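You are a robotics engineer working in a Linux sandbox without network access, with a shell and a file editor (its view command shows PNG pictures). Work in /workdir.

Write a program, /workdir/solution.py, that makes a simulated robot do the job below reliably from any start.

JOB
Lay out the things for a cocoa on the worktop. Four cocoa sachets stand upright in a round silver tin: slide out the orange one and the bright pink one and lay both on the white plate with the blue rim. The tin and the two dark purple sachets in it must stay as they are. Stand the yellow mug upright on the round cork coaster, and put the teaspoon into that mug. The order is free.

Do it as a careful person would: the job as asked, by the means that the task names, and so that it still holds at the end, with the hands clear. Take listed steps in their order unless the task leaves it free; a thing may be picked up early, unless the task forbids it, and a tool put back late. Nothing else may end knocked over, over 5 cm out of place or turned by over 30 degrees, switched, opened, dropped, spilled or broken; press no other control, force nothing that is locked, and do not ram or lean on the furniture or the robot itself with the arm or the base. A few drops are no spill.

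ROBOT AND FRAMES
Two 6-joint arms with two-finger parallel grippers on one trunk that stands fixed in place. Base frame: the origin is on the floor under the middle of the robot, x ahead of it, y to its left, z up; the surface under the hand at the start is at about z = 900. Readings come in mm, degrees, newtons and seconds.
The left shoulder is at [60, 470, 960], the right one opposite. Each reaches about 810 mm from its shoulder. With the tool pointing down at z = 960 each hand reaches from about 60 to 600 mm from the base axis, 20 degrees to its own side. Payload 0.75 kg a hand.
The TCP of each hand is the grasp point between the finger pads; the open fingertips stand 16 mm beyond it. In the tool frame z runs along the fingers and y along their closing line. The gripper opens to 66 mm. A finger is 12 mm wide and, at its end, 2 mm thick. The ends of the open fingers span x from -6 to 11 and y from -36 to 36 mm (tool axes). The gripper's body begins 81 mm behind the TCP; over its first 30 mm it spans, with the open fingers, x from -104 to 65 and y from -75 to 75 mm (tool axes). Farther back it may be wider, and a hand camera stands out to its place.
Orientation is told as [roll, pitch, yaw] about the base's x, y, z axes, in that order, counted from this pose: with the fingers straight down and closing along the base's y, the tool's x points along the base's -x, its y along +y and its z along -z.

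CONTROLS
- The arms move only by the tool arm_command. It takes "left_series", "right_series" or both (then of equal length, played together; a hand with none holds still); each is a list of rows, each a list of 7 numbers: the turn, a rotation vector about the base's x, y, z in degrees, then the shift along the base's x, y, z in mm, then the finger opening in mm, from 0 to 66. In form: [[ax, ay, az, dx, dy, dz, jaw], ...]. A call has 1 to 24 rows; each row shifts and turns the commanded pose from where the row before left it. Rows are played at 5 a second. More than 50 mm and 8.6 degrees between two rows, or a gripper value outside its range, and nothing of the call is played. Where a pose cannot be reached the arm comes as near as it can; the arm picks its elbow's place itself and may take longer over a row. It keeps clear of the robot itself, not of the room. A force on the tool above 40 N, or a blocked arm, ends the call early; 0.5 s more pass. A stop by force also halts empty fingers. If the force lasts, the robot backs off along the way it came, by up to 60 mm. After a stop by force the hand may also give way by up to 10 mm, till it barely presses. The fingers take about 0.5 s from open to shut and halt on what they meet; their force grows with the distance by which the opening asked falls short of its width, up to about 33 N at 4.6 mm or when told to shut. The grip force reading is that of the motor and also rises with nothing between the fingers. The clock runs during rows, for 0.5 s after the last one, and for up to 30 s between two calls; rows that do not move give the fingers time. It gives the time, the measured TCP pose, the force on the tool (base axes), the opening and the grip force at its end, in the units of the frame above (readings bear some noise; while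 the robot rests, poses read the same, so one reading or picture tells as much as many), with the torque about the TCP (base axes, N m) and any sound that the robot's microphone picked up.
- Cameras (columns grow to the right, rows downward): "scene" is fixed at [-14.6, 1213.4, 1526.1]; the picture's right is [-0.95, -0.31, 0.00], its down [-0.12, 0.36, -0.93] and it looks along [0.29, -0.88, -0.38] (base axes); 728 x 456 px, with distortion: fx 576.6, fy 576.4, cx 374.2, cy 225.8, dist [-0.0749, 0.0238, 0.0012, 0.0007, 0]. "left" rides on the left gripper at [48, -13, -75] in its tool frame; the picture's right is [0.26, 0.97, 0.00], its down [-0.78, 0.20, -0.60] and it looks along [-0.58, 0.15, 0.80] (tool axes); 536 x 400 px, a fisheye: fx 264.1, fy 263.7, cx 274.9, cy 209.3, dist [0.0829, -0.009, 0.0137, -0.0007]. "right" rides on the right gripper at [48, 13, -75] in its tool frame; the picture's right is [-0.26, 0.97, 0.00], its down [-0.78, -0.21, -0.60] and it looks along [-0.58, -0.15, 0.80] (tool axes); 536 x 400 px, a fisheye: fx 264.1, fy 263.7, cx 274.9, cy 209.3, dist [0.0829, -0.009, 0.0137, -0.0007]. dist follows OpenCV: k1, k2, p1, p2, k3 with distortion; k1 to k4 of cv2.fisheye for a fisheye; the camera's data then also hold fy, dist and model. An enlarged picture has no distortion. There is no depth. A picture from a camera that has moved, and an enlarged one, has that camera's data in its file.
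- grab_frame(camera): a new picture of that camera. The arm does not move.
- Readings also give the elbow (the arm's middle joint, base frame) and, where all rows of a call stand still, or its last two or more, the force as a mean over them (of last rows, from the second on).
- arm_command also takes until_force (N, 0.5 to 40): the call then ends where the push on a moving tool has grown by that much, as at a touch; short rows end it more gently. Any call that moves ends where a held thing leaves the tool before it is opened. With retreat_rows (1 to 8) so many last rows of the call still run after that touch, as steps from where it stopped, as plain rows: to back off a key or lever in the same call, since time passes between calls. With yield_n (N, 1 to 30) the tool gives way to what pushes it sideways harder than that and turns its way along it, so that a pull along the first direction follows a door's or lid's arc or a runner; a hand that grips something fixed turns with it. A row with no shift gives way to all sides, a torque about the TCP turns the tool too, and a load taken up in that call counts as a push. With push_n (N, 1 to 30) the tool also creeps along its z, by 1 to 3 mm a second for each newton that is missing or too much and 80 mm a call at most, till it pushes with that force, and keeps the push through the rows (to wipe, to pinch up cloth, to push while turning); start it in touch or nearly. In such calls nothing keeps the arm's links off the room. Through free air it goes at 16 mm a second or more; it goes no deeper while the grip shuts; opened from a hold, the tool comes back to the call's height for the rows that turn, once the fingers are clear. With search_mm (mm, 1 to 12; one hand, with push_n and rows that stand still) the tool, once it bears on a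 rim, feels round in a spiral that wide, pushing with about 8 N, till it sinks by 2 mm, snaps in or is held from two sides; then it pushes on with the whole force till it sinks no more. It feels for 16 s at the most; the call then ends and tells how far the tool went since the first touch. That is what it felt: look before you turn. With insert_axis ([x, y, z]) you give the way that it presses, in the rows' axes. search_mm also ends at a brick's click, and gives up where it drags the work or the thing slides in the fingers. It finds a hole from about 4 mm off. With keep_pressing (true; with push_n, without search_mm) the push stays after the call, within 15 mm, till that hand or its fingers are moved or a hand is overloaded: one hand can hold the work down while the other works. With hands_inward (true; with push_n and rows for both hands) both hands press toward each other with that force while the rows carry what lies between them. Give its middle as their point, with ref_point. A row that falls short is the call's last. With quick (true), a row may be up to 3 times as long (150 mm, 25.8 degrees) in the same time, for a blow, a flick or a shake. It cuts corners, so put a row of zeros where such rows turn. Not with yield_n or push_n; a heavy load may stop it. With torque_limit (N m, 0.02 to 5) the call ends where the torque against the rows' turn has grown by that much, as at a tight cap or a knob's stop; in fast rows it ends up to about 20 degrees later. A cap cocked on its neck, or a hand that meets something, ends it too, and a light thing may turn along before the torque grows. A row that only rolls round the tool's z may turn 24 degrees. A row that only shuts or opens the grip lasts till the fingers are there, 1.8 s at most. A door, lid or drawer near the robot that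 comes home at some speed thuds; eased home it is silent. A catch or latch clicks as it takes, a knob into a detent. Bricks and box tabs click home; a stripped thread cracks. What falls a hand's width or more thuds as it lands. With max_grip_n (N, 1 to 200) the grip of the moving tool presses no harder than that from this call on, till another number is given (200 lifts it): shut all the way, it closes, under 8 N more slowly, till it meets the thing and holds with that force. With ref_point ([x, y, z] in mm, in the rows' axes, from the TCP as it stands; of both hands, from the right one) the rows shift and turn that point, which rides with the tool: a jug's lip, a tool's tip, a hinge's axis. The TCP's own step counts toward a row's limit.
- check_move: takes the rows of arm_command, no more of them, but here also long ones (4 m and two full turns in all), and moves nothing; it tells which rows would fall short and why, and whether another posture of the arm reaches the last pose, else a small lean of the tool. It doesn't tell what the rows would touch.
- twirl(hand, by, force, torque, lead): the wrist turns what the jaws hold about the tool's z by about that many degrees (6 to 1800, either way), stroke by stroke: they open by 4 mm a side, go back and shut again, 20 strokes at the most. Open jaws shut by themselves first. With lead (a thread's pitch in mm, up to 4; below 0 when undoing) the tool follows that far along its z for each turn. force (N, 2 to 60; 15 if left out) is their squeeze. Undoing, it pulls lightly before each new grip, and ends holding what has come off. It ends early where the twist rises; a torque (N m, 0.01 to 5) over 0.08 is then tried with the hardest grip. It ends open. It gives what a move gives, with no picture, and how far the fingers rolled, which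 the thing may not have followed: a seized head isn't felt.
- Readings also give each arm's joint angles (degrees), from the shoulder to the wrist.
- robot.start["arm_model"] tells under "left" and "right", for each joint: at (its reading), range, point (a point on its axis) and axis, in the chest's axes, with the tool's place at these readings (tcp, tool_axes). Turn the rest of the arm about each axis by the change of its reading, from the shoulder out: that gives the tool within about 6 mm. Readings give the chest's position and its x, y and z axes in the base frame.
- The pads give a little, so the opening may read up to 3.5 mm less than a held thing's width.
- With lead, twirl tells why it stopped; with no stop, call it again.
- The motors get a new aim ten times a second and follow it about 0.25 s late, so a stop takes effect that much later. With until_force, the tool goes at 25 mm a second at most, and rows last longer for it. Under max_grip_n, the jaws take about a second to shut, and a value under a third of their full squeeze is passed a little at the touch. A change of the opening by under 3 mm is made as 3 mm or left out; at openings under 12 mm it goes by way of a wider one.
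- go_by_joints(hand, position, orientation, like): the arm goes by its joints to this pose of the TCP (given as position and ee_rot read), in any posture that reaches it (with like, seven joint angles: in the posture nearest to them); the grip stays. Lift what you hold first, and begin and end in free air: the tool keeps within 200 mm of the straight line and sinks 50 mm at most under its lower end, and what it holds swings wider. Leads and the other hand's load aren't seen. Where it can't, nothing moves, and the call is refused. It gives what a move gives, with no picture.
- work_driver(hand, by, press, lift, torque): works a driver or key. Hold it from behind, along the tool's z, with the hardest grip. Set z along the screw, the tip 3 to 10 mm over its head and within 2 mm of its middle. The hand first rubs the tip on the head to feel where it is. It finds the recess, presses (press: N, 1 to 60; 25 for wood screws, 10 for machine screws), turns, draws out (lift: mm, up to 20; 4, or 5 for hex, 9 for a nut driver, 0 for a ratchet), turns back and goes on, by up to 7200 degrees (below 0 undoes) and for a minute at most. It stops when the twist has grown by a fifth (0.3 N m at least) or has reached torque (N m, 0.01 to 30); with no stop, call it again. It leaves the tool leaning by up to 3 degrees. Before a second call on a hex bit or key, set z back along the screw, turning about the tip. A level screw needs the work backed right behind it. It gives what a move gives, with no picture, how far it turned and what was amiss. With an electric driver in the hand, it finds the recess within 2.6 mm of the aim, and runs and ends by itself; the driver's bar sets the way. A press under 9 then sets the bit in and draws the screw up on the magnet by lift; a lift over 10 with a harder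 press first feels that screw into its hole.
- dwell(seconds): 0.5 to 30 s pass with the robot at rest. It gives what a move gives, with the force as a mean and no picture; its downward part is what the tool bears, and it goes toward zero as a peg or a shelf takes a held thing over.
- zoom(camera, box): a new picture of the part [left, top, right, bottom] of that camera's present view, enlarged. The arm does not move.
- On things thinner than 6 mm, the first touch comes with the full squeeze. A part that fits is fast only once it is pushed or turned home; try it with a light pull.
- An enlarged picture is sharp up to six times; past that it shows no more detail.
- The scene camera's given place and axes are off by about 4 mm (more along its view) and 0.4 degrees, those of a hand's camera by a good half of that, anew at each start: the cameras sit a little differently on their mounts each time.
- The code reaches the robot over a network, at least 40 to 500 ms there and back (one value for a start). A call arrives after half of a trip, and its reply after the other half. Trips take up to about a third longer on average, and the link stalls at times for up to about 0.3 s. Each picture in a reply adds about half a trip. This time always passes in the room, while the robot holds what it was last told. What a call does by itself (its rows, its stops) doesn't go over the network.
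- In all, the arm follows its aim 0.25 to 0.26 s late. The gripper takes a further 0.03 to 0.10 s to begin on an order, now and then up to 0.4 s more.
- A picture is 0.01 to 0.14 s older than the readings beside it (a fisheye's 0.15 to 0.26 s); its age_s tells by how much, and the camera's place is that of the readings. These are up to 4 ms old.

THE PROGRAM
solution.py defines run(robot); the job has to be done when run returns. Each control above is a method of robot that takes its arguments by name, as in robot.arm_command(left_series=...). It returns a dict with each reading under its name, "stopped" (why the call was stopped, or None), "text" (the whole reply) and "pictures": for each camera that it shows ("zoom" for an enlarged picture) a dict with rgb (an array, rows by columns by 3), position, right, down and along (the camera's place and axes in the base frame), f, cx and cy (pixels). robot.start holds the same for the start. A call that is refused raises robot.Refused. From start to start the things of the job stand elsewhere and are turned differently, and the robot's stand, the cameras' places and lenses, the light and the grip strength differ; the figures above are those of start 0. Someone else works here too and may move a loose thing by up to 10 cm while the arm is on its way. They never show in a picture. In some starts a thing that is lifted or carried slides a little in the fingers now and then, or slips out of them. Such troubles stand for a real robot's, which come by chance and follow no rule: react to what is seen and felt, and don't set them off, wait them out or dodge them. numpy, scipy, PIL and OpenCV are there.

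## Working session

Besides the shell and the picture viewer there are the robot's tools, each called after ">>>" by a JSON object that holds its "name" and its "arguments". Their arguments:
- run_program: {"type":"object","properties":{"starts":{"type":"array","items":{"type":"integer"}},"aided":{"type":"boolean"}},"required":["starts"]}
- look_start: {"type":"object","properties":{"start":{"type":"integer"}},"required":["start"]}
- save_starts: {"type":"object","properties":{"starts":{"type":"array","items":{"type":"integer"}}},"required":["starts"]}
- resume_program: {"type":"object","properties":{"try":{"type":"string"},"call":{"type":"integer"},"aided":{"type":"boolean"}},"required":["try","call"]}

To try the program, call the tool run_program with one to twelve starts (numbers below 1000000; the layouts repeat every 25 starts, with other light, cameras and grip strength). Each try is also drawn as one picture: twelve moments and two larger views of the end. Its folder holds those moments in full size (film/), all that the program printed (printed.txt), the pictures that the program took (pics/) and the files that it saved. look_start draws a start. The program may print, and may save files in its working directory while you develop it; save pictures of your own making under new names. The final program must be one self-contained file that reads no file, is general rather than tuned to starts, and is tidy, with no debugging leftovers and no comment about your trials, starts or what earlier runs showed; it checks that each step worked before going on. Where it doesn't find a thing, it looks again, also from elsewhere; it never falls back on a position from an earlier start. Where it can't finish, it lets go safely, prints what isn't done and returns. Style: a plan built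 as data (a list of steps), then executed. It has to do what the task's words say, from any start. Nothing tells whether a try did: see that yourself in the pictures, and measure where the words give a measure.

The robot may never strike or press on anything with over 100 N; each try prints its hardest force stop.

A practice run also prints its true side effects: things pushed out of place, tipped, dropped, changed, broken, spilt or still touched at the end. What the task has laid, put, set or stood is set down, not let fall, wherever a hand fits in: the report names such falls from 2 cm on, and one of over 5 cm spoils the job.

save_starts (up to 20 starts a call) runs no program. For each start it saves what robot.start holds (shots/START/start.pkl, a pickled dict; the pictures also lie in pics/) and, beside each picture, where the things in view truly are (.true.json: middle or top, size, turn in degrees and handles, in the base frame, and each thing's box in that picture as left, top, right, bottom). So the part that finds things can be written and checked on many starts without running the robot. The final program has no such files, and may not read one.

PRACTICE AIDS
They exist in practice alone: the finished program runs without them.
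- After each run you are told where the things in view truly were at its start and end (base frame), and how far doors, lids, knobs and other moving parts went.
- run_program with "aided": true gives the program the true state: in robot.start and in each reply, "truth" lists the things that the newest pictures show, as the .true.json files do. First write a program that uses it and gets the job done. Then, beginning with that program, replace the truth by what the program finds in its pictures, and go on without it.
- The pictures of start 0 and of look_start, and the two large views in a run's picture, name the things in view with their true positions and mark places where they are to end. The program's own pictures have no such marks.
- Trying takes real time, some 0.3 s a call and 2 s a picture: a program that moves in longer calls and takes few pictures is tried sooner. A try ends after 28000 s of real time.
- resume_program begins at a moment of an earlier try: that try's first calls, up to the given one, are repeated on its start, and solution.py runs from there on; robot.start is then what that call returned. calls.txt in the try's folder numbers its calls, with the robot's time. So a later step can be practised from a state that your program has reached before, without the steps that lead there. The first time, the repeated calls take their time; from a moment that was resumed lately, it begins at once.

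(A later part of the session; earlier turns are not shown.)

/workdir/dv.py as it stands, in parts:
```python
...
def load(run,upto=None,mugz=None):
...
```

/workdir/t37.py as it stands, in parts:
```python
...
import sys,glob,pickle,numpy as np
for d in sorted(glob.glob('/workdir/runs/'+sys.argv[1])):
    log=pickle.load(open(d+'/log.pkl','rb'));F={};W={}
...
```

>>> {"name": "run_program", "arguments": {"starts": [200,201,203,205,207,208,209,210]}}

```text
start 200: the program ran to its end; ended at 269 s after 131 calls; force stops 0; side effects: none; picture: runs/017_start200/film.png
truly, at the start (base frame, mm): cocoa sachet middle [399.0, -9.0, 971.0], turned -67.0 degrees; side plate middle [365.0, 324.0, 910.0], turned 157.0 degrees; cocoa sachet middle [411.0, 21.0, 974.0], turned -157.0 degrees; mug middle [381.0, -262.0, 944.0], turned -66.0 degrees; cork coaster middle [403.0, -107.0, 902.0], turned 85.0 degrees; teaspoon middle [282.0, 90.0, 904.0], turned 98.0 degrees; cocoa sachet middle [441.0, 9.0, 971.0], turned 113.0 degrees; cocoa sachet middle [429.0, -21.0, 974.0], turned 23.0 degrees; sachet tin middle [420.0, 0.0, 957.0], turned 0.0 degrees; air fryer timer middle [561.0, 188.0, 1188.0], turned to 0.0 degrees (shut 0.0, open 210.0); air fryer basket middle [572.0, 200.0, 990.0], slid to 0.0 (shut 0.0, open 200.0); toaster cancel button middle [540.0, -130.0, 938.0], slid to -0.0 (shut 0.0, open 2.0); toaster browning dial middle [536.0, -190.0, 938.0], turned to 100.0 degrees (shut 0.0, open 250.0); air fryer heat dial middle [627.0, 245.0, 1198.0], turned to 0.0 degrees (shut 0.0, open 240.0); toaster lever middle [646.0, -160.0, 1026.0], slid to -0.0 (shut 0.0, open 76.0); air fryer middle [672.0, 200.0, 1044.0], turned -90.0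 degrees
truly, at the end (base frame, mm): cocoa sachet middle [353.0, 332.0, 915.0], turned -28.0 degrees; side plate middle [365.0, 323.0, 910.0], turned 158.0 degrees; cocoa sachet middle [383.0, 314.0, 917.0], turned 150.0 degrees; mug middle [418.0, -119.0, 949.0], turned -47.0 degrees; cork coaster middle [403.0, -107.0, 902.0], turned 85.0 degrees; teaspoon middle [415.0, -109.0, 965.0], turned 134.0 degrees; lid middle [548.0, -465.0, 1101.0], turned -160.0 degrees; mini oven heat dial middle [551.0, 452.0, 1095.0], turned to 0.0 degrees (shut 0.0, open 240.0); mouthwash bottle middle [548.0, -465.0, 1006.0], turned -160.0 degrees; mini oven timer middle [551.0, 452.0, 975.0], turned to 0.0 degrees (shut 0.0, open 210.0); spray bottle middle [525.0, -565.0, 1035.0], turned -15.0 degrees; air fryer timer middle [561.0, 188.0, 1188.0], turned to 0.0 degrees (shut 0.0, open 210.0); air fryer heat dial middle [627.0, 245.0, 1198.0], turned to 0.0 degrees (shut 0.0, open 240.0); mini oven door middle [562.0, 656.0, 1062.0], turned to 0.0 degrees (shut 0.0, open 86.0); air fryer basket middle [572.0, 200.0, 990.0], slid to 0.0 (shut 0.0, open 200.0); toaster browning dial middle [536.0, -190.0, 938.0], turned to 100.0 degrees (shut 0.0, open 250.0)
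truly, parts that move: air fryer timer turns from 0 (shut) to 210 (open) degrees: 0 at the start, 0 to 0 on the way, 0 at the end; air fryer basket slides from 0 (shut) to 200 (open) mm: 0 at the start, 0 to 0 on the way, 0 at the end; toaster cancel button slides from 0 (shut) to 2 (open) mm: -0 at the start, -0 to -0 on the way, -0 at the end; toaster browning dial turns from 0 (shut) to 250 (open) degrees: 100 at the start, 100 to 100 on the way, 100 at the end; air fryer heat dial turns from 0 (shut) to 240 (open) degrees: 0 at the start, 0 to 0 on the way, 0 at the end; toaster lever slides from 0 (shut) to 76 (open) mm: -0 at the start, -0 to -0 on the way, -0 at the end; mini oven heat dial turns from 0 (shut) to 240 (open) degrees: 0 at the start, 0 to 0 on the way, 0 at the end; mini oven timer turns from 0 (shut) to 210 (open) degrees: 0 at the start, 0 to 0 on the way, 0 at the end
Trouble: the mug seems to have been moved.
All done.

start 201: the program ran to its end; ended at 304 s after 136 calls; force stops 0; side effects: none; picture: runs/017_start201/film.png
truly, at the start (base frame, mm): cocoa sachet middle [399.0, 41.0, 971.0], turned -67.0 degrees; side plate middle [371.0, 346.0, 910.0], turned -23.0 degrees; cocoa sachet middle [411.0, 71.0, 974.0], turned -157.0 degrees; mug middle [385.0, -251.0, 944.0], turned -109.0 degrees; cork coaster middle [450.0, -77.0, 902.0], turned 45.0 degrees; teaspoon middle [316.0, 64.0, 904.0], turned 66.0 degrees; cocoa sachet middle [429.0, 29.0, 974.0], turned 23.0 degrees; cocoa sachet middle [441.0, 59.0, 971.0], turned 113.0 degrees; sachet tin middle [420.0, 50.0, 957.0], turned 0.0 degrees; air fryer timer middle [561.0, 238.0, 1188.0], turned to 0.0 degrees (shut 0.0, open 210.0); toaster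 browning dial middle [536.0, -140.0, 938.0], turned to 100.0 degrees (shut 0.0, open 250.0); toaster cancel button middle [540.0, -80.0, 938.0], slid to -0.0 (shut 0.0, open 2.0); air fryer basket middle [572.0, 250.0, 990.0], slid to 0.0 (shut 0.0, open 200.0); lid middle [548.0, -415.0, 1101.0], turned -160.0 degrees; toaster lever middle [646.0, -110.0, 1026.0], slid to -0.0 (shut 0.0, open 76.0); air fryer heat dial middle [627.0, 295.0, 1198.0], turned to 0.0 degrees (shut 0.0, open 240.0)
truly, at the end (base frame, mm): cocoa sachet middle [354.0, 363.0, 917.0], turned -26.0 degrees; side plate middle [375.0, 350.0, 910.0], turned -18.0 degrees; cocoa sachet middle [386.0, 337.0, 917.0], turned 140.0 degrees; mug middle [433.0, -86.0, 949.0], turned -131.0 degrees; cork coaster middle [450.0, -77.0, 902.0], turned 45.0 degrees; teaspoon middle [453.0, -72.0, 965.0], turned 161.0 degrees; second spray bottle trigger middle [489.0, -506.0, 1125.0], turned to -0.0 degrees (shut 0.0, open 20.0); lid middle [548.0, -415.0, 1101.0], turned -160.0 degrees; mini oven heat dial middle [551.0, 502.0, 1095.0], turned to 0.0 degrees (shut 0.0, open 240.0); spray bottle middle [525.0, -515.0, 1035.0], turned -15.0 degrees; mouthwash bottle middle [548.0, -415.0, 1006.0], turned -160.0 degrees; air fryer timer middle [561.0, 238.0, 1188.0], turned to 0.0 degrees (shut 0.0, open 210.0); mini oven timer middle [551.0, 502.0, 975.0], turned to 0.0 degrees (shut 0.0, open 210.0); air fryer basket middle [572.0, 250.0, 990.0], slid to 0.0 (shut 0.0, open 200.0); mini oven door middle [562.0, 706.0, 1062.0], turned to 0.0 degrees (shut 0.0, open 86.0); toaster browning dial middle [536.0, -140.0, 938.0], turned to 100.0 degrees (shut 0.0, open 250.0)
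truly, parts that move: air fryer timer turns from 0 (shut) to 210 (open) degrees: 0 at the start, 0 to 0 on the way, 0 at the end; toaster browning dial turns from 0 (shut) to 250 (open) degrees: 100 at the start, 100 to 100 on the way, 100 at the end; toaster cancel button slides from 0 (shut) to 2 (open) mm: -0 at the start, -0 to -0 on the way, -0 at the end; air fryer basket slides from 0 (shut) to 200 (open) mm: 0 at the start, 0 to 0 on the way, 0 at the end; toaster lever slides from 0 (shut) to 76 (open) mm: -0 at the start, -0 to -0 on the way, -0 at the end; air fryer heat dial turns from 0 (shut) to 240 (open) degrees: 0 at the start, 0 to 0 on the way, 0 at the end; mini oven heat dial turns from 0 (shut) to 240 (open) degrees: 0 at the start, 0 to 0 on the way, 0 at the end; mini oven timer turns from 0 (shut) to 210 (open) degrees: 0 at the start, 0 to 0 on the way, 0 at the end
All done.

start 203: the program ran to its end; ended at 277 s after 132 calls; force stops 0; side effects: none; picture: runs/017_start203/film.png
truly, at the start (base frame, mm): cocoa sachet middle [399.0, 41.0, 971.0], turned -67.0 degrees; side plate middle [381.0, 347.0, 910.0], turned -75.0 degrees; cocoa sachet middle [411.0, 71.0, 974.0], turned -157.0 degrees; mug middle [401.0, -256.0, 944.0], turned 34.0 degrees; cork coaster middle [312.0, -74.0, 902.0], turned 17.0 degrees; teaspoon middle [286.0, 97.0, 904.0], turned -85.0 degrees; second spray bottle trigger middle [490.0, -506.0, 1125.0], turned to -0.0 degrees (shut 0.0, open 20.0); lid middle [548.0, -415.0, 1101.0], turned -160.0 degrees; mini oven heat dial middle [551.0, 502.0, 1095.0], turned to 0.0 degrees (shut 0.0, open 240.0); spray bottle middle [525.0, -515.0, 1035.0], turned -15.0 degrees; mouthwash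 bottle middle [548.0, -415.0, 1006.0], turned -160.0 degrees; mini oven timer middle [551.0, 502.0, 975.0], turned to 0.0 degrees (shut 0.0, open 210.0); air fryer timer middle [561.0, 238.0, 1188.0], turned to 0.0 degrees (shut 0.0, open 210.0); mini oven door middle [561.0, 706.0, 1062.0], turned to 0.0 degrees (shut 0.0, open 86.0); air fryer basket middle [572.0, 250.0, 990.0], slid to 0.0 (shut 0.0, open 200.0); cutlery unit top drawer middle [491.0, 541.0, 771.0], slid to 0.0 (shut 0.0, open 376.0)
truly, at the end (base frame, mm): cocoa sachet middle [358.0, 360.0, 917.0], turned -29.0 degrees; side plate middle [381.0, 347.0, 910.0], turned -74.0 degrees; cocoa sachet middle [395.0, 331.0, 918.0], turned 136.0 degrees; mug middle [326.0, -63.0, 949.0], turned 37.0 degrees; cork coaster middle [312.0, -74.0, 902.0], turned 17.0 degrees; teaspoon middle [318.0, -78.0, 965.0], turned 126.0 degrees; second spray bottle trigger middle [490.0, -506.0, 1125.0], turned to -0.0 degrees (shut 0.0, open 20.0); lid middle [548.0, -415.0, 1101.0], turned -160.0 degrees; mini oven heat dial middle [551.0, 502.0, 1095.0], turned to 0.0 degrees (shut 0.0, open 240.0); spray bottle middle [525.0, -515.0, 1035.0], turned -15.0 degrees; mouthwash bottle middle [548.0, -415.0, 1006.0], turned -160.0 degrees; air fryer timer middle [561.0, 238.0, 1188.0], turned to 0.0 degrees (shut 0.0, open 210.0); mini oven timer middle [551.0, 502.0, 975.0], turned to 0.0 degrees (shut 0.0, open 210.0); air fryer heat dial middle [627.0, 295.0, 1198.0], turned to 0.0 degrees (shut 0.0, open 240.0); air fryer basket middle [572.0, 250.0, 990.0], slid to 0.0 (shut 0.0, open 200.0); mini oven door middle [561.0, 706.0, 1062.0], turned to 0.0 degrees (shut 0.0, open 86.0)
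truly, parts that move: second spray bottle trigger turns from 0 (shut) to 20 (open) degrees: -0 at the start, -0 to -0 on the way, -0 at the end; mini oven heat dial turns from 0 (shut) to 240 (open) degrees: 0 at the start, 0 to 0 on the way, 0 at the end; mini oven timer turns from 0 (shut) to 210 (open) degrees: 0 at the start, 0 to 0 on the way, 0 at the end; air fryer timer turns from 0 (shut) to 210 (open) degrees: 0 at the start, 0 to 0 on the way, 0 at the end; mini oven door turns from 0 (shut) to 86 (open) degrees: 0 at the start, 0 to 0 on the way, 0 at the end; air fryer basket slides from 0 (shut) to 200 (open) mm: 0 at the start, 0 to 0 on the way, 0 at the end; cutlery unit top drawer slides from 0 (shut) to 376 (open) mm: 0 at the start, 0 to 0 on the way, 0 at the end; toaster browning dial turns from 0 (shut) to 250 (open) degrees: 100 at the start, 100 to 100 on the way, 100 at the end
Trouble: the spoon seems to have been moved.
All done.

start 205: the program ran to its end; ended at 290 s after 123 calls; force stops 0; side effects: none; picture: runs/017_start205/film.png
truly, at the start (base frame, mm): cocoa sachet middle [399.0, 41.0, 971.0], turned -67.0 degrees; side plate middle [354.0, 394.0, 910.0], turned 152.0 degrees; cocoa sachet middle [411.0, 71.0, 974.0], turned -157.0 degrees; mug middle [370.0, -256.0, 944.0], turned 83.0 degrees; cork coaster middle [432.0, -98.0, 902.0], turned 52.0 degrees; teaspoon middle [305.0, 74.0, 904.0], turned -87.0 degrees; cocoa sachet middle [429.0, 29.0, 974.0], turned 23.0 degrees; cocoa sachet middle [441.0, 59.0, 971.0], turned 113.0 degrees; sachet tin middle [420.0, 50.0, 957.0], turned 0.0 degrees; air fryer timer middle [561.0, 238.0, 1188.0], turned to 0.0 degrees (shut 0.0, open 210.0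); toaster browning dial middle [536.0, -140.0, 938.0], turned to 100.0 degrees (shut 0.0, open 250.0); toaster cancel button middle [540.0, -80.0, 938.0], slid to -0.0 (shut 0.0, open 2.0); air fryer basket middle [572.0, 250.0, 990.0], slid to 0.0 (shut 0.0, open 200.0); air fryer heat dial middle [627.0, 295.0, 1198.0], turned to 0.0 degrees (shut 0.0, open 240.0); toaster lever middle [646.0, -110.0, 1026.0], slid to -0.0 (shut 0.0, open 76.0); lid middle [548.0, -415.0, 1101.0], turned -160.0 degrees
truly, at the end (base frame, mm): cocoa sachet middle [343.0, 404.0, 915.0], turned -27.0 degrees; side plate middle [356.0, 396.0, 910.0], turned 156.0 degrees; cocoa sachet middle [375.0, 388.0, 917.0], turned 154.0 degrees; mug middle [434.0, -82.0, 949.0], turned 83.0 degrees; cork coaster middle [432.0, -98.0, 902.0], turned 52.0 degrees; teaspoon middle [423.0, -97.0, 964.0], turned -10.0 degrees; second spray bottle trigger middle [489.0, -506.0, 1125.0], turned to -0.0 degrees (shut 0.0, open 20.0); lid middle [548.0, -415.0, 1101.0], turned -160.0 degrees; mini oven heat dial middle [551.0, 502.0, 1095.0], turned to 0.0 degrees (shut 0.0, open 240.0); spray bottle middle [525.0, -515.0, 1035.0], turned -15.0 degrees; mouthwash bottle middle [548.0, -415.0, 1006.0], turned -160.0 degrees; mini oven timer middle [551.0, 502.0, 975.0], turned to 0.0 degrees (shut 0.0, open 210.0); air fryer timer middle [561.0, 238.0, 1188.0], turned to 0.0 degrees (shut 0.0, open 210.0); air fryer heat dial middle [627.0, 295.0, 1198.0], turned to 0.0 degrees (shut 0.0, open 240.0); air fryer basket middle [572.0, 250.0, 990.0], slid to 0.0 (shut 0.0, open 200.0); mini oven door middle [562.0, 706.0, 1062.0], turned to 0.0 degrees (shut 0.0, open 86.0)
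truly, parts that move: air fryer timer turns from 0 (shut) to 210 (open) degrees: 0 at the start, 0 to 0 on the way, 0 at the end; toaster browning dial turns from 0 (shut) to 250 (open) degrees: 100 at the start, 100 to 100 on the way, 100 at the end; toaster cancel button slides from 0 (shut) to 2 (open) mm: -0 at the start, -0 to -0 on the way, -0 at the end; air fryer basket slides from 0 (shut) to 200 (open) mm: 0 at the start, 0 to 0 on the way, 0 at the end; air fryer heat dial turns from 0 (shut) to 240 (open) degrees: 0 at the start, 0 to 0 on the way, 0 at the end; toaster lever slides from 0 (shut) to 76 (open) mm: -0 at the start, -0 to -0 on the way, -0 at the end; mini oven heat dial turns from 0 (shut) to 240 (open) degrees: 0 at the start, 0 to 0 on the way, 0 at the end; mini oven timer turns from 0 (shut) to 210 (open) degrees: 0 at the start, 0 to 0 on the way, 0 at the end
All done.

start 207: the program ran to its end; ended at 277 s after 121 calls; force stops 0; side effects: none; picture: runs/017_start207/film.png
truly, at the start (base frame, mm): cocoa sachet middle [399.0, 41.0, 971.0], turned -67.0 degrees; side plate middle [348.0, 362.0, 910.0], turned 100.0 degrees; cocoa sachet middle [411.0, 71.0, 974.0], turned -157.0 degrees; mug middle [460.0, -223.0, 944.0], turned 124.0 degrees; cork coaster middle [337.0, -77.0, 902.0], turned 84.0 degrees; teaspoon middle [300.0, 99.0, 904.0], turned -93.0 degrees; cocoa sachet middle [429.0, 29.0, 974.0], turned 23.0 degrees; cocoa sachet middle [441.0, 59.0, 971.0], turned 113.0 degrees; sachet tin middle [420.0, 50.0, 957.0], turned 0.0 degrees; air fryer timer middle [561.0, 238.0, 1188.0], turned to 0.0 degrees (shut 0.0, open 210.0); toaster browning dial middle [537.0, -140.0, 938.0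], turned to 100.0 degrees (shut 0.0, open 250.0); toaster cancel button middle [540.0, -80.0, 938.0], slid to -0.0 (shut 0.0, open 2.0); air fryer basket middle [572.0, 250.0, 990.0], slid to 0.0 (shut 0.0, open 200.0); air fryer heat dial middle [627.0, 295.0, 1198.0], turned to 0.0 degrees (shut 0.0, open 240.0); toaster lever middle [646.0, -110.0, 1026.0], slid to -0.0 (shut 0.0, open 76.0); lid middle [548.0, -415.0, 1101.0], turned -160.0 degrees
truly, at the end (base frame, mm): cocoa sachet middle [330.0, 373.0, 916.0], turned -33.0 degrees; side plate middle [348.0, 362.0, 910.0], turned 101.0 degrees; cocoa sachet middle [363.0, 352.0, 917.0], turned 150.0 degrees; mug middle [323.0, -61.0, 949.0], turned 140.0 degrees; cork coaster middle [337.0, -77.0, 902.0], turned 84.0 degrees; teaspoon middle [342.0, -76.0, 965.0], turned 148.0 degrees; second spray bottle trigger middle [490.0, -506.0, 1125.0], turned to -0.0 degrees (shut 0.0, open 20.0); lid middle [548.0, -415.0, 1101.0], turned -160.0 degrees; mini oven heat dial middle [551.0, 502.0, 1095.0], turned to 0.0 degrees (shut 0.0, open 240.0); spray bottle middle [525.0, -515.0, 1035.0], turned -15.0 degrees; mouthwash bottle middle [548.0, -415.0, 1006.0], turned -160.0 degrees; air fryer timer middle [561.0, 238.0, 1188.0], turned to 0.0 degrees (shut 0.0, open 210.0); mini oven timer middle [551.0, 502.0, 975.0], turned to 0.0 degrees (shut 0.0, open 210.0); air fryer heat dial middle [627.0, 295.0, 1198.0], turned to 0.0 degrees (shut 0.0, open 240.0); air fryer basket middle [572.0, 250.0, 990.0], slid to 0.0 (shut 0.0, open 200.0); mini oven door middle [561.0, 706.0, 1062.0], turned to 0.0 degrees (shut 0.0, open 86.0)
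truly, parts that move: air fryer timer turns from 0 (shut) to 210 (open) degrees: 0 at the start, 0 to 0 on the way, 0 at the end; toaster browning dial turns from 0 (shut) to 250 (open) degrees: 100 at the start, 100 to 100 on the way, 100 at the end; toaster cancel button slides from 0 (shut) to 2 (open) mm: -0 at the start, -0 to -0 on the way, -0 at the end; air fryer basket slides from 0 (shut) to 200 (open) mm: 0 at the start, 0 to 0 on the way, 0 at the end; air fryer heat dial turns from 0 (shut) to 240 (open) degrees: 0 at the start, 0 to 0 on the way, 0 at the end; toaster lever slides from 0 (shut) to 76 (open) mm: -0 at the start, -0 to -0 on the way, -0 at the end; mini oven heat dial turns from 0 (shut) to 240 (open) degrees: 0 at the start, 0 to 0 on the way, 0 at the end; mini oven timer turns from 0 (shut) to 210 (open) degrees: 0 at the start, 0 to 0 on the way, 0 at the end
All done.

start 208: the program ran to its end; ended at 255 s after 122 calls; force stops 0; side effects: none; picture: runs/017_start208/film.png
truly, at the start (base frame, mm): cocoa sachet middle [399.0, 41.0, 971.0], turned -67.0 degrees; side plate middle [394.0, 353.0, 910.0], turned 170.0 degrees; cocoa sachet middle [411.0, 71.0, 974.0], turned -157.0 degrees; mug middle [416.0, -230.0, 944.0], turned 126.0 degrees; cork coaster middle [327.0, -84.0, 902.0], turned -162.0 degrees; teaspoon middle [356.0, 173.0, 904.0], turned 20.0 degrees; cocoa sachet middle [429.0, 29.0, 974.0], turned 23.0 degrees; cocoa sachet middle [441.0, 59.0, 971.0], turned 113.0 degrees; sachet tin middle [420.0, 50.0, 957.0], turned 0.0 degrees; air fryer timer middle [561.0, 238.0, 1188.0], turned to 0.0 degrees (shut 0.0, open 210.0); toaster browning dial middle [537.0, -140.0, 938.0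], turned to 100.0 degrees (shut 0.0, open 250.0); toaster cancel button middle [540.0, -80.0, 938.0], slid to -0.0 (shut 0.0, open 2.0); air fryer basket middle [572.0, 250.0, 990.0], slid to 0.0 (shut 0.0, open 200.0); air fryer heat dial middle [627.0, 295.0, 1198.0], turned to 0.0 degrees (shut 0.0, open 240.0); toaster lever middle [646.0, -110.0, 1026.0], slid to -0.0 (shut 0.0, open 76.0); lid middle [548.0, -415.0, 1101.0], turned -160.0 degrees
truly, at the end (base frame, mm): cocoa sachet middle [378.0, 362.0, 915.0], turned 132.0 degrees; side plate middle [393.0, 351.0, 910.0], turned 171.0 degrees; cocoa sachet middle [404.0, 329.0, 918.0], turned 135.0 degrees; mug middle [316.0, -73.0, 949.0], turned 131.0 degrees; cork coaster middle [327.0, -84.0, 902.0], turned -162.0 degrees; teaspoon middle [332.0, -92.0, 965.0], turned 147.0 degrees; second spray bottle trigger middle [490.0, -506.0, 1125.0], turned to -0.0 degrees (shut 0.0, open 20.0); lid middle [548.0, -415.0, 1101.0], turned -160.0 degrees; mini oven heat dial middle [551.0, 502.0, 1095.0], turned to 0.0 degrees (shut 0.0, open 240.0); spray bottle middle [525.0, -515.0, 1035.0], turned -15.0 degrees; mouthwash bottle middle [548.0, -415.0, 1006.0], turned -160.0 degrees; air fryer timer middle [561.0, 238.0, 1188.0], turned to 0.0 degrees (shut 0.0, open 210.0); mini oven timer middle [551.0, 502.0, 975.0], turned to 0.0 degrees (shut 0.0, open 210.0); air fryer heat dial middle [627.0, 295.0, 1198.0], turned to 0.0 degrees (shut 0.0, open 240.0); air fryer basket middle [572.0, 250.0, 990.0], slid to 0.0 (shut 0.0, open 200.0); mini oven door middle [561.0, 706.0, 1062.0], turned to 0.0 degrees (shut 0.0, open 86.0)
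truly, parts that move: air fryer timer turns from 0 (shut) to 210 (open) degrees: 0 at the start, 0 to 0 on the way, 0 at the end; toaster browning dial turns from 0 (shut) to 250 (open) degrees: 100 at the start, 100 to 100 on the way, 100 at the end; toaster cancel button slides from 0 (shut) to 2 (open) mm: -0 at the start, -0 to -0 on the way, -0 at the end; air fryer basket slides from 0 (shut) to 200 (open) mm: 0 at the start, 0 to 0 on the way, 0 at the end; air fryer heat dial turns from 0 (shut) to 240 (open) degrees: 0 at the start, 0 to 0 on the way, 0 at the end; toaster lever slides from 0 (shut) to 76 (open) mm: -0 at the start, -0 to -0 on the way, -0 at the end; mini oven heat dial turns from 0 (shut) to 240 (open) degrees: 0 at the start, 0 to 0 on the way, 0 at the end; mini oven timer turns from 0 (shut) to 210 (open) degrees: 0 at the start, 0 to 0 on the way, 0 at the end
All done.

start 209: the program ran to its end; ended at 292 s after 145 calls; force stops 0; side effects: none; picture: runs/017_start209/film.png
truly, at the start (base frame, mm): cocoa sachet middle [399.0, 41.0, 971.0], turned -67.0 degrees; side plate middle [346.0, 369.0, 910.0], turned 87.0 degrees; cocoa sachet middle [411.0, 71.0, 974.0], turned -157.0 degrees; mug middle [434.0, -255.0, 944.0], turned -48.0 degrees; cork coaster middle [362.0, -70.0, 902.0], turned -75.0 degrees; teaspoon middle [370.0, 176.0, 904.0], turned -116.0 degrees; cocoa sachet middle [441.0, 59.0, 971.0], turned 113.0 degrees; cocoa sachet middle [429.0, 29.0, 974.0], turned 23.0 degrees; sachet tin middle [420.0, 50.0, 957.0], turned 0.0 degrees; air fryer timer middle [561.0, 238.0, 1188.0], turned to 0.0 degrees (shut 0.0, open 210.0); toaster browning dial middle [536.0, -140.0, 938.0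], turned to 100.0 degrees (shut 0.0, open 250.0); toaster cancel button middle [540.0, -80.0, 938.0], slid to -0.0 (shut 0.0, open 2.0); air fryer basket middle [572.0, 250.0, 990.0], slid to 0.0 (shut 0.0, open 200.0); air fryer heat dial middle [627.0, 295.0, 1198.0], turned to 0.0 degrees (shut 0.0, open 240.0); toaster lever middle [646.0, -110.0, 1026.0], slid to -0.0 (shut 0.0, open 76.0); lid middle [548.0, -415.0, 1101.0], turned -160.0 degrees
truly, at the end (base frame, mm): cocoa sachet middle [338.0, 380.0, 915.0], turned -28.0 degrees; side plate middle [347.0, 373.0, 910.0], turned 90.0 degrees; cocoa sachet middle [360.0, 360.0, 917.0], turned 151.0 degrees; mug middle [375.0, -80.0, 949.0], turned -32.0 degrees; cork coaster middle [362.0, -70.0, 902.0], turned -75.0 degrees; teaspoon middle [368.0, -73.0, 965.0], turned 154.0 degrees; second spray bottle trigger middle [489.0, -506.0, 1125.0], turned to -0.0 degrees (shut 0.0, open 20.0); lid middle [548.0, -415.0, 1101.0], turned -160.0 degrees; mini oven heat dial middle [551.0, 502.0, 1095.0], turned to 0.0 degrees (shut 0.0, open 240.0); spray bottle middle [525.0, -515.0, 1035.0], turned -15.0 degrees; mouthwash bottle middle [548.0, -415.0, 1006.0], turned -160.0 degrees; air fryer timer middle [561.0, 238.0, 1188.0], turned to 0.0 degrees (shut 0.0, open 210.0); mini oven timer middle [551.0, 502.0, 975.0], turned to 0.0 degrees (shut 0.0, open 210.0); air fryer heat dial middle [627.0, 295.0, 1198.0], turned to 0.0 degrees (shut 0.0, open 240.0); air fryer basket middle [572.0, 250.0, 990.0], slid to 0.0 (shut 0.0, open 200.0); mini oven door middle [562.0, 706.0, 1062.0], turned to 0.0 degrees (shut 0.0, open 86.0)
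truly, parts that move: air fryer timer turns from 0 (shut) to 210 (open) degrees: 0 at the start, 0 to 0 on the way, 0 at the end; toaster browning dial turns from 0 (shut) to 250 (open) degrees: 100 at the start, 100 to 100 on the way, 100 at the end; toaster cancel button slides from 0 (shut) to 2 (open) mm: -0 at the start, -0 to -0 on the way, -0 at the end; air fryer basket slides from 0 (shut) to 200 (open) mm: 0 at the start, 0 to 0 on the way, 0 at the end; air fryer heat dial turns from 0 (shut) to 240 (open) degrees: 0 at the start, 0 to 0 on the way, 0 at the end; toaster lever slides from 0 (shut) to 76 (open) mm: -0 at the start, -0 to -0 on the way, -0 at the end; mini oven heat dial turns from 0 (shut) to 240 (open) degrees: 0 at the start, 0 to 0 on the way, 0 at the end; mini oven timer turns from 0 (shut) to 210 (open) degrees: 0 at the start, 0 to 0 on the way, 0 at the end
All done.

start 210: the program ran to its end; ended at 304 s after 130 calls; force stops 0; side effects: none; picture: runs/017_start210/film.png
truly, at the start (base frame, mm): cocoa sachet middle [399.0, 41.0, 971.0], turned -67.0 degrees; side plate middle [368.0, 344.0, 910.0], turned -150.0 degrees; cocoa sachet middle [411.0, 71.0, 974.0], turned -157.0 degrees; mug middle [322.0, -176.0, 944.0], turned -99.0 degrees; cork coaster middle [447.0, -96.0, 902.0], turned 18.0 degrees; teaspoon middle [302.0, 103.0, 904.0], turned -67.0 degrees; second spray bottle trigger middle [490.0, -506.0, 1125.0], turned to -0.0 degrees (shut 0.0, open 20.0); lid middle [548.0, -415.0, 1101.0], turned -160.0 degrees; cocoa sachet middle [429.0, 29.0, 974.0], turned 23.0 degrees; cocoa sachet middle [441.0, 59.0, 971.0], turned 113.0 degrees; sachet tin middle [420.0, 50.0, 957.0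], turned 0.0 degrees; spray bottle middle [525.0, -515.0, 1035.0], turned -15.0 degrees; mouthwash bottle middle [548.0, -415.0, 1006.0], turned -160.0 degrees; air fryer timer middle [561.0, 238.0, 1188.0], turned to 0.0 degrees (shut 0.0, open 210.0); air fryer basket middle [572.0, 250.0, 990.0], slid to 0.0 (shut 0.0, open 200.0); air fryer heat dial middle [627.0, 295.0, 1198.0], turned to 0.0 degrees (shut 0.0, open 240.0)
truly, at the end (base frame, mm): cocoa sachet middle [356.0, 354.0, 915.0], turned -28.0 degrees; side plate middle [368.0, 342.0, 910.0], turned -149.0 degrees; cocoa sachet middle [383.0, 325.0, 917.0], turned 151.0 degrees; mug middle [454.0, -113.0, 949.0], turned -61.0 degrees; cork coaster middle [447.0, -96.0, 902.0], turned 17.0 degrees; teaspoon middle [438.0, -97.0, 964.0], turned -22.0 degrees; second spray bottle trigger middle [490.0, -506.0, 1125.0], turned to -0.0 degrees (shut 0.0, open 20.0); lid middle [548.0, -415.0, 1101.0], turned -160.0 degrees; mini oven heat dial middle [551.0, 502.0, 1095.0], turned to 0.0 degrees (shut 0.0, open 240.0); spray bottle middle [525.0, -515.0, 1035.0], turned -15.0 degrees; mouthwash bottle middle [548.0, -415.0, 1006.0], turned -160.0 degrees; air fryer timer middle [561.0, 238.0, 1188.0], turned to 0.0 degrees (shut 0.0, open 210.0); mini oven timer middle [551.0, 502.0, 975.0], turned to 0.0 degrees (shut 0.0, open 210.0); air fryer basket middle [572.0, 250.0, 990.0], slid to 0.0 (shut 0.0, open 200.0); mini oven door middle [561.0, 706.0, 1062.0], turned to 0.0 degrees (shut 0.0, open 86.0); toaster browning dial middle [537.0, -140.0, 938.0], turned to 100.0 degrees (shut 0.0, open 250.0)
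truly, parts that move: second spray bottle trigger turns from 0 (shut) to 20 (open) degrees: -0 at the start, -0 to -0 on the way, -0 at the end; air fryer timer turns from 0 (shut) to 210 (open) degrees: 0 at the start, 0 to 0 on the way, 0 at the end; air fryer basket slides from 0 (shut) to 200 (open) mm: 0 at the start, 0 to 0 on the way, 0 at the end; air fryer heat dial turns from 0 (shut) to 240 (open) degrees: 0 at the start, 0 to 0 on the way, 0 at the end; mini oven heat dial turns from 0 (shut) to 240 (open) degrees: 0 at the start, 0 to 0 on the way, 0 at the end; mini oven timer turns from 0 (shut) to 210 (open) degrees: 0 at the start, 0 to 0 on the way, 0 at the end; mini oven door turns from 0 (shut) to 86 (open) degrees: 0 at the start, 0 to 0 on the way, 0 at the end; toaster browning dial turns from 0 (shut) to 250 (open) degrees: 100 at the start, 100 to 100 on the way, 100 at the end
All done.
```

View /workdir/v/a.png

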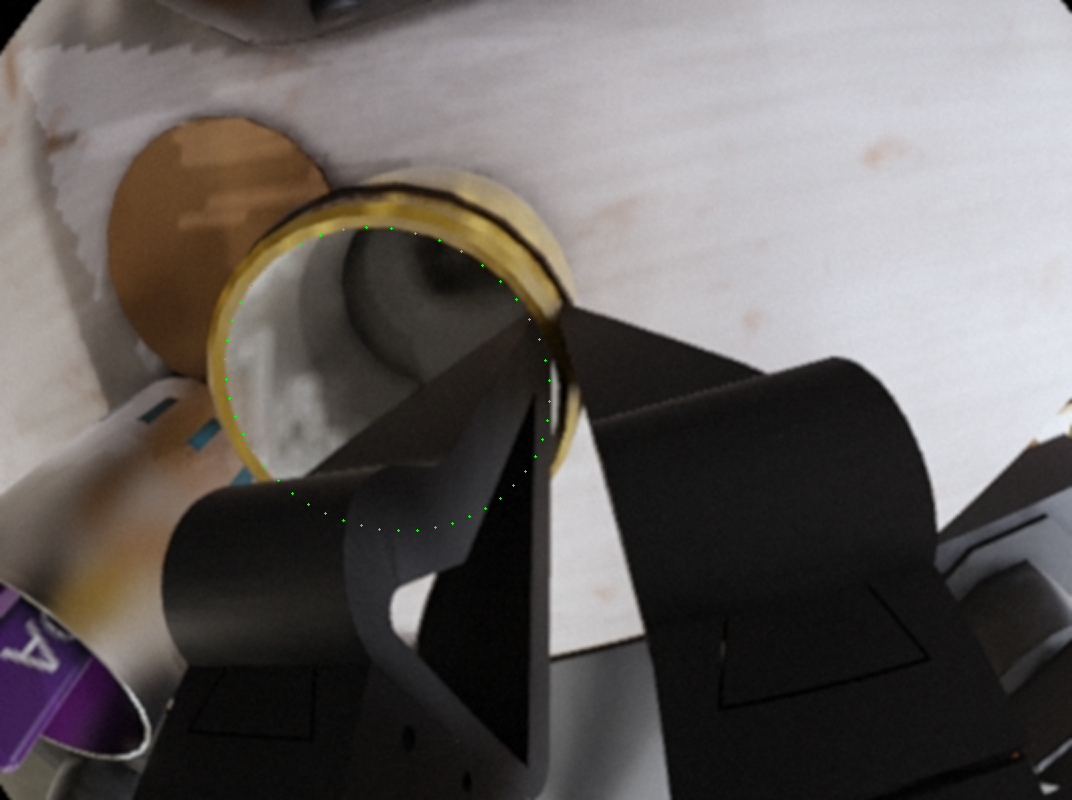

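```bash
cd /workdir; sed -i 's/n,S=best(tin,out\[-5:\])/n,S,_=best(tin,out[-8:])/' t48.py; python3 t48.py '017*'
```

```text
017_start200 tin moved 0.0 last tin pic 151 of 158
017_start201 tin moved 0.0 last tin pic 67 of 166
017_start203 tin moved 0.0 last tin pic 56 of 160
017_start205 tin moved 0.0 last tin pic 111 of 153
017_start207 tin moved 0.0 last tin pic 144 of 149
017_start208 tin moved 0.0 last tin pic 144 of 150
017_start209 tin moved 0.0 last tin pic 63 of 175
017_start210 tin moved 0.0 last tin pic 66 of 160
```

View /workdir/v/a.png

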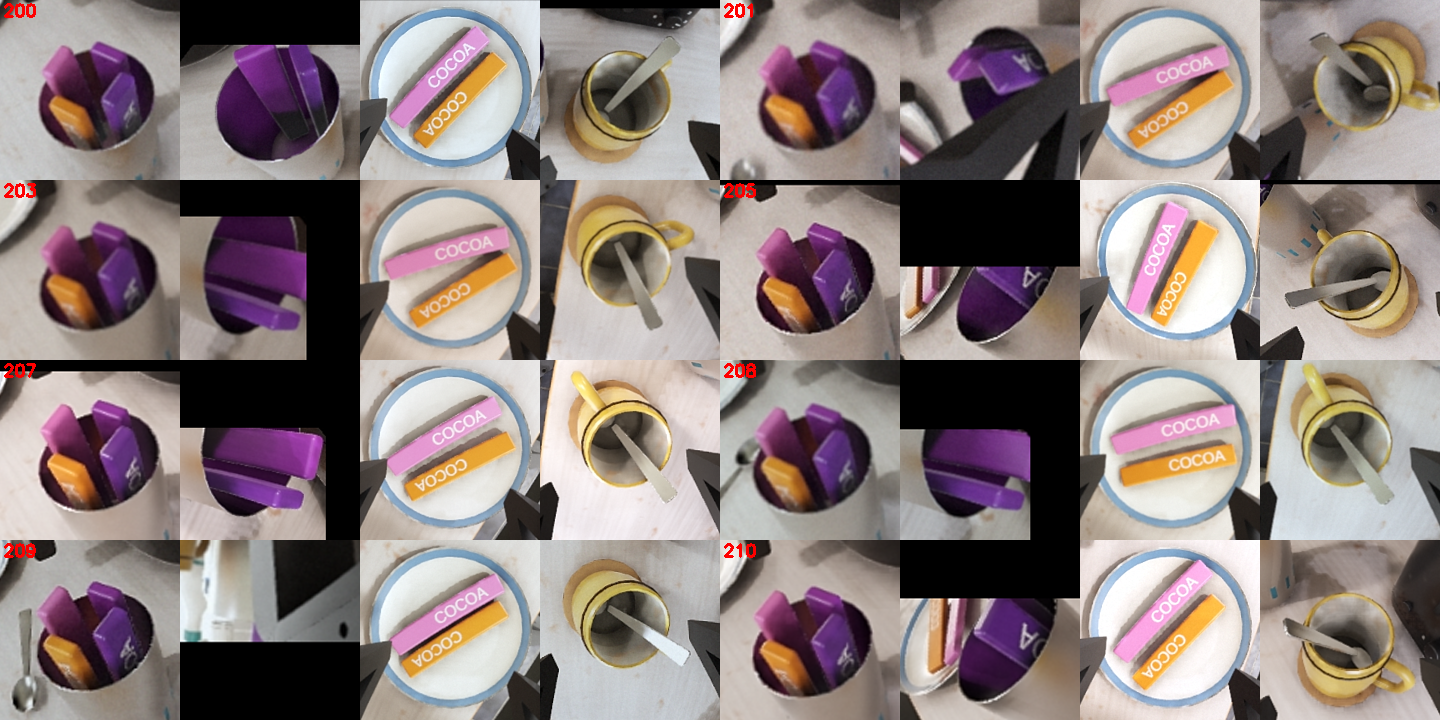

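```bash
cd /workdir; ls runs/017_start209/film; cat > t49.py <<'EOF'
import cv2,glob,json,sys,numpy as np
ims=[]
for d in sorted(sum((glob.glob('/workdir/runs/'+p) for p in sys.argv[1:]),[])):
    s=int(d.split('start')[1]);P=json.load(open(d+'/pics/000_scene.json'));y={0:0,11:0,13:0,14:100,23:100}.get(s%25,50)
    v=np.array([420,y,985])-P['position'];l=np.array([v@P['right'],v@P['down'],v@P['along']]);u=l[:2]/l[2]*P['f']+[P['cx'],P['cy']]
    fs=[f for f in sorted(glob.glob(d+'/film/*.png'))];row=[]
    for f in (fs[0],fs[11]):
        im=cv2.imread(f);k=im.shape[1]/728;w=48*k;c=u*k
        row.append(cv2.warpAffine(im,np.array([[90/w,0,90-c[0]*90/w],[0,90/w,90-c[1]*90/w]]),(180,180),flags=cv2.INTER_CUBIC))
    ims.append(cv2.putText(np.hstack(row),str(s),(3,16),0,.55,(0,0,255),2))
while len(ims)%4: ims.append(ims[0]*0)
cv2.imwrite('/workdir/v/a.png',np.vstack([np.hstack(ims[i:i+4]) for i in range(0,len(ims),4)]))
EOF
python3 t49.py '017*'
```

```text
00_0s.png
01_22s.png
02_45s.png
03_63s.png
04_80s.png
05_107s.png
06_122s.png
07_151s.png
08_178s.png
09_214s.png
10_255s.png
11_292s.png
```

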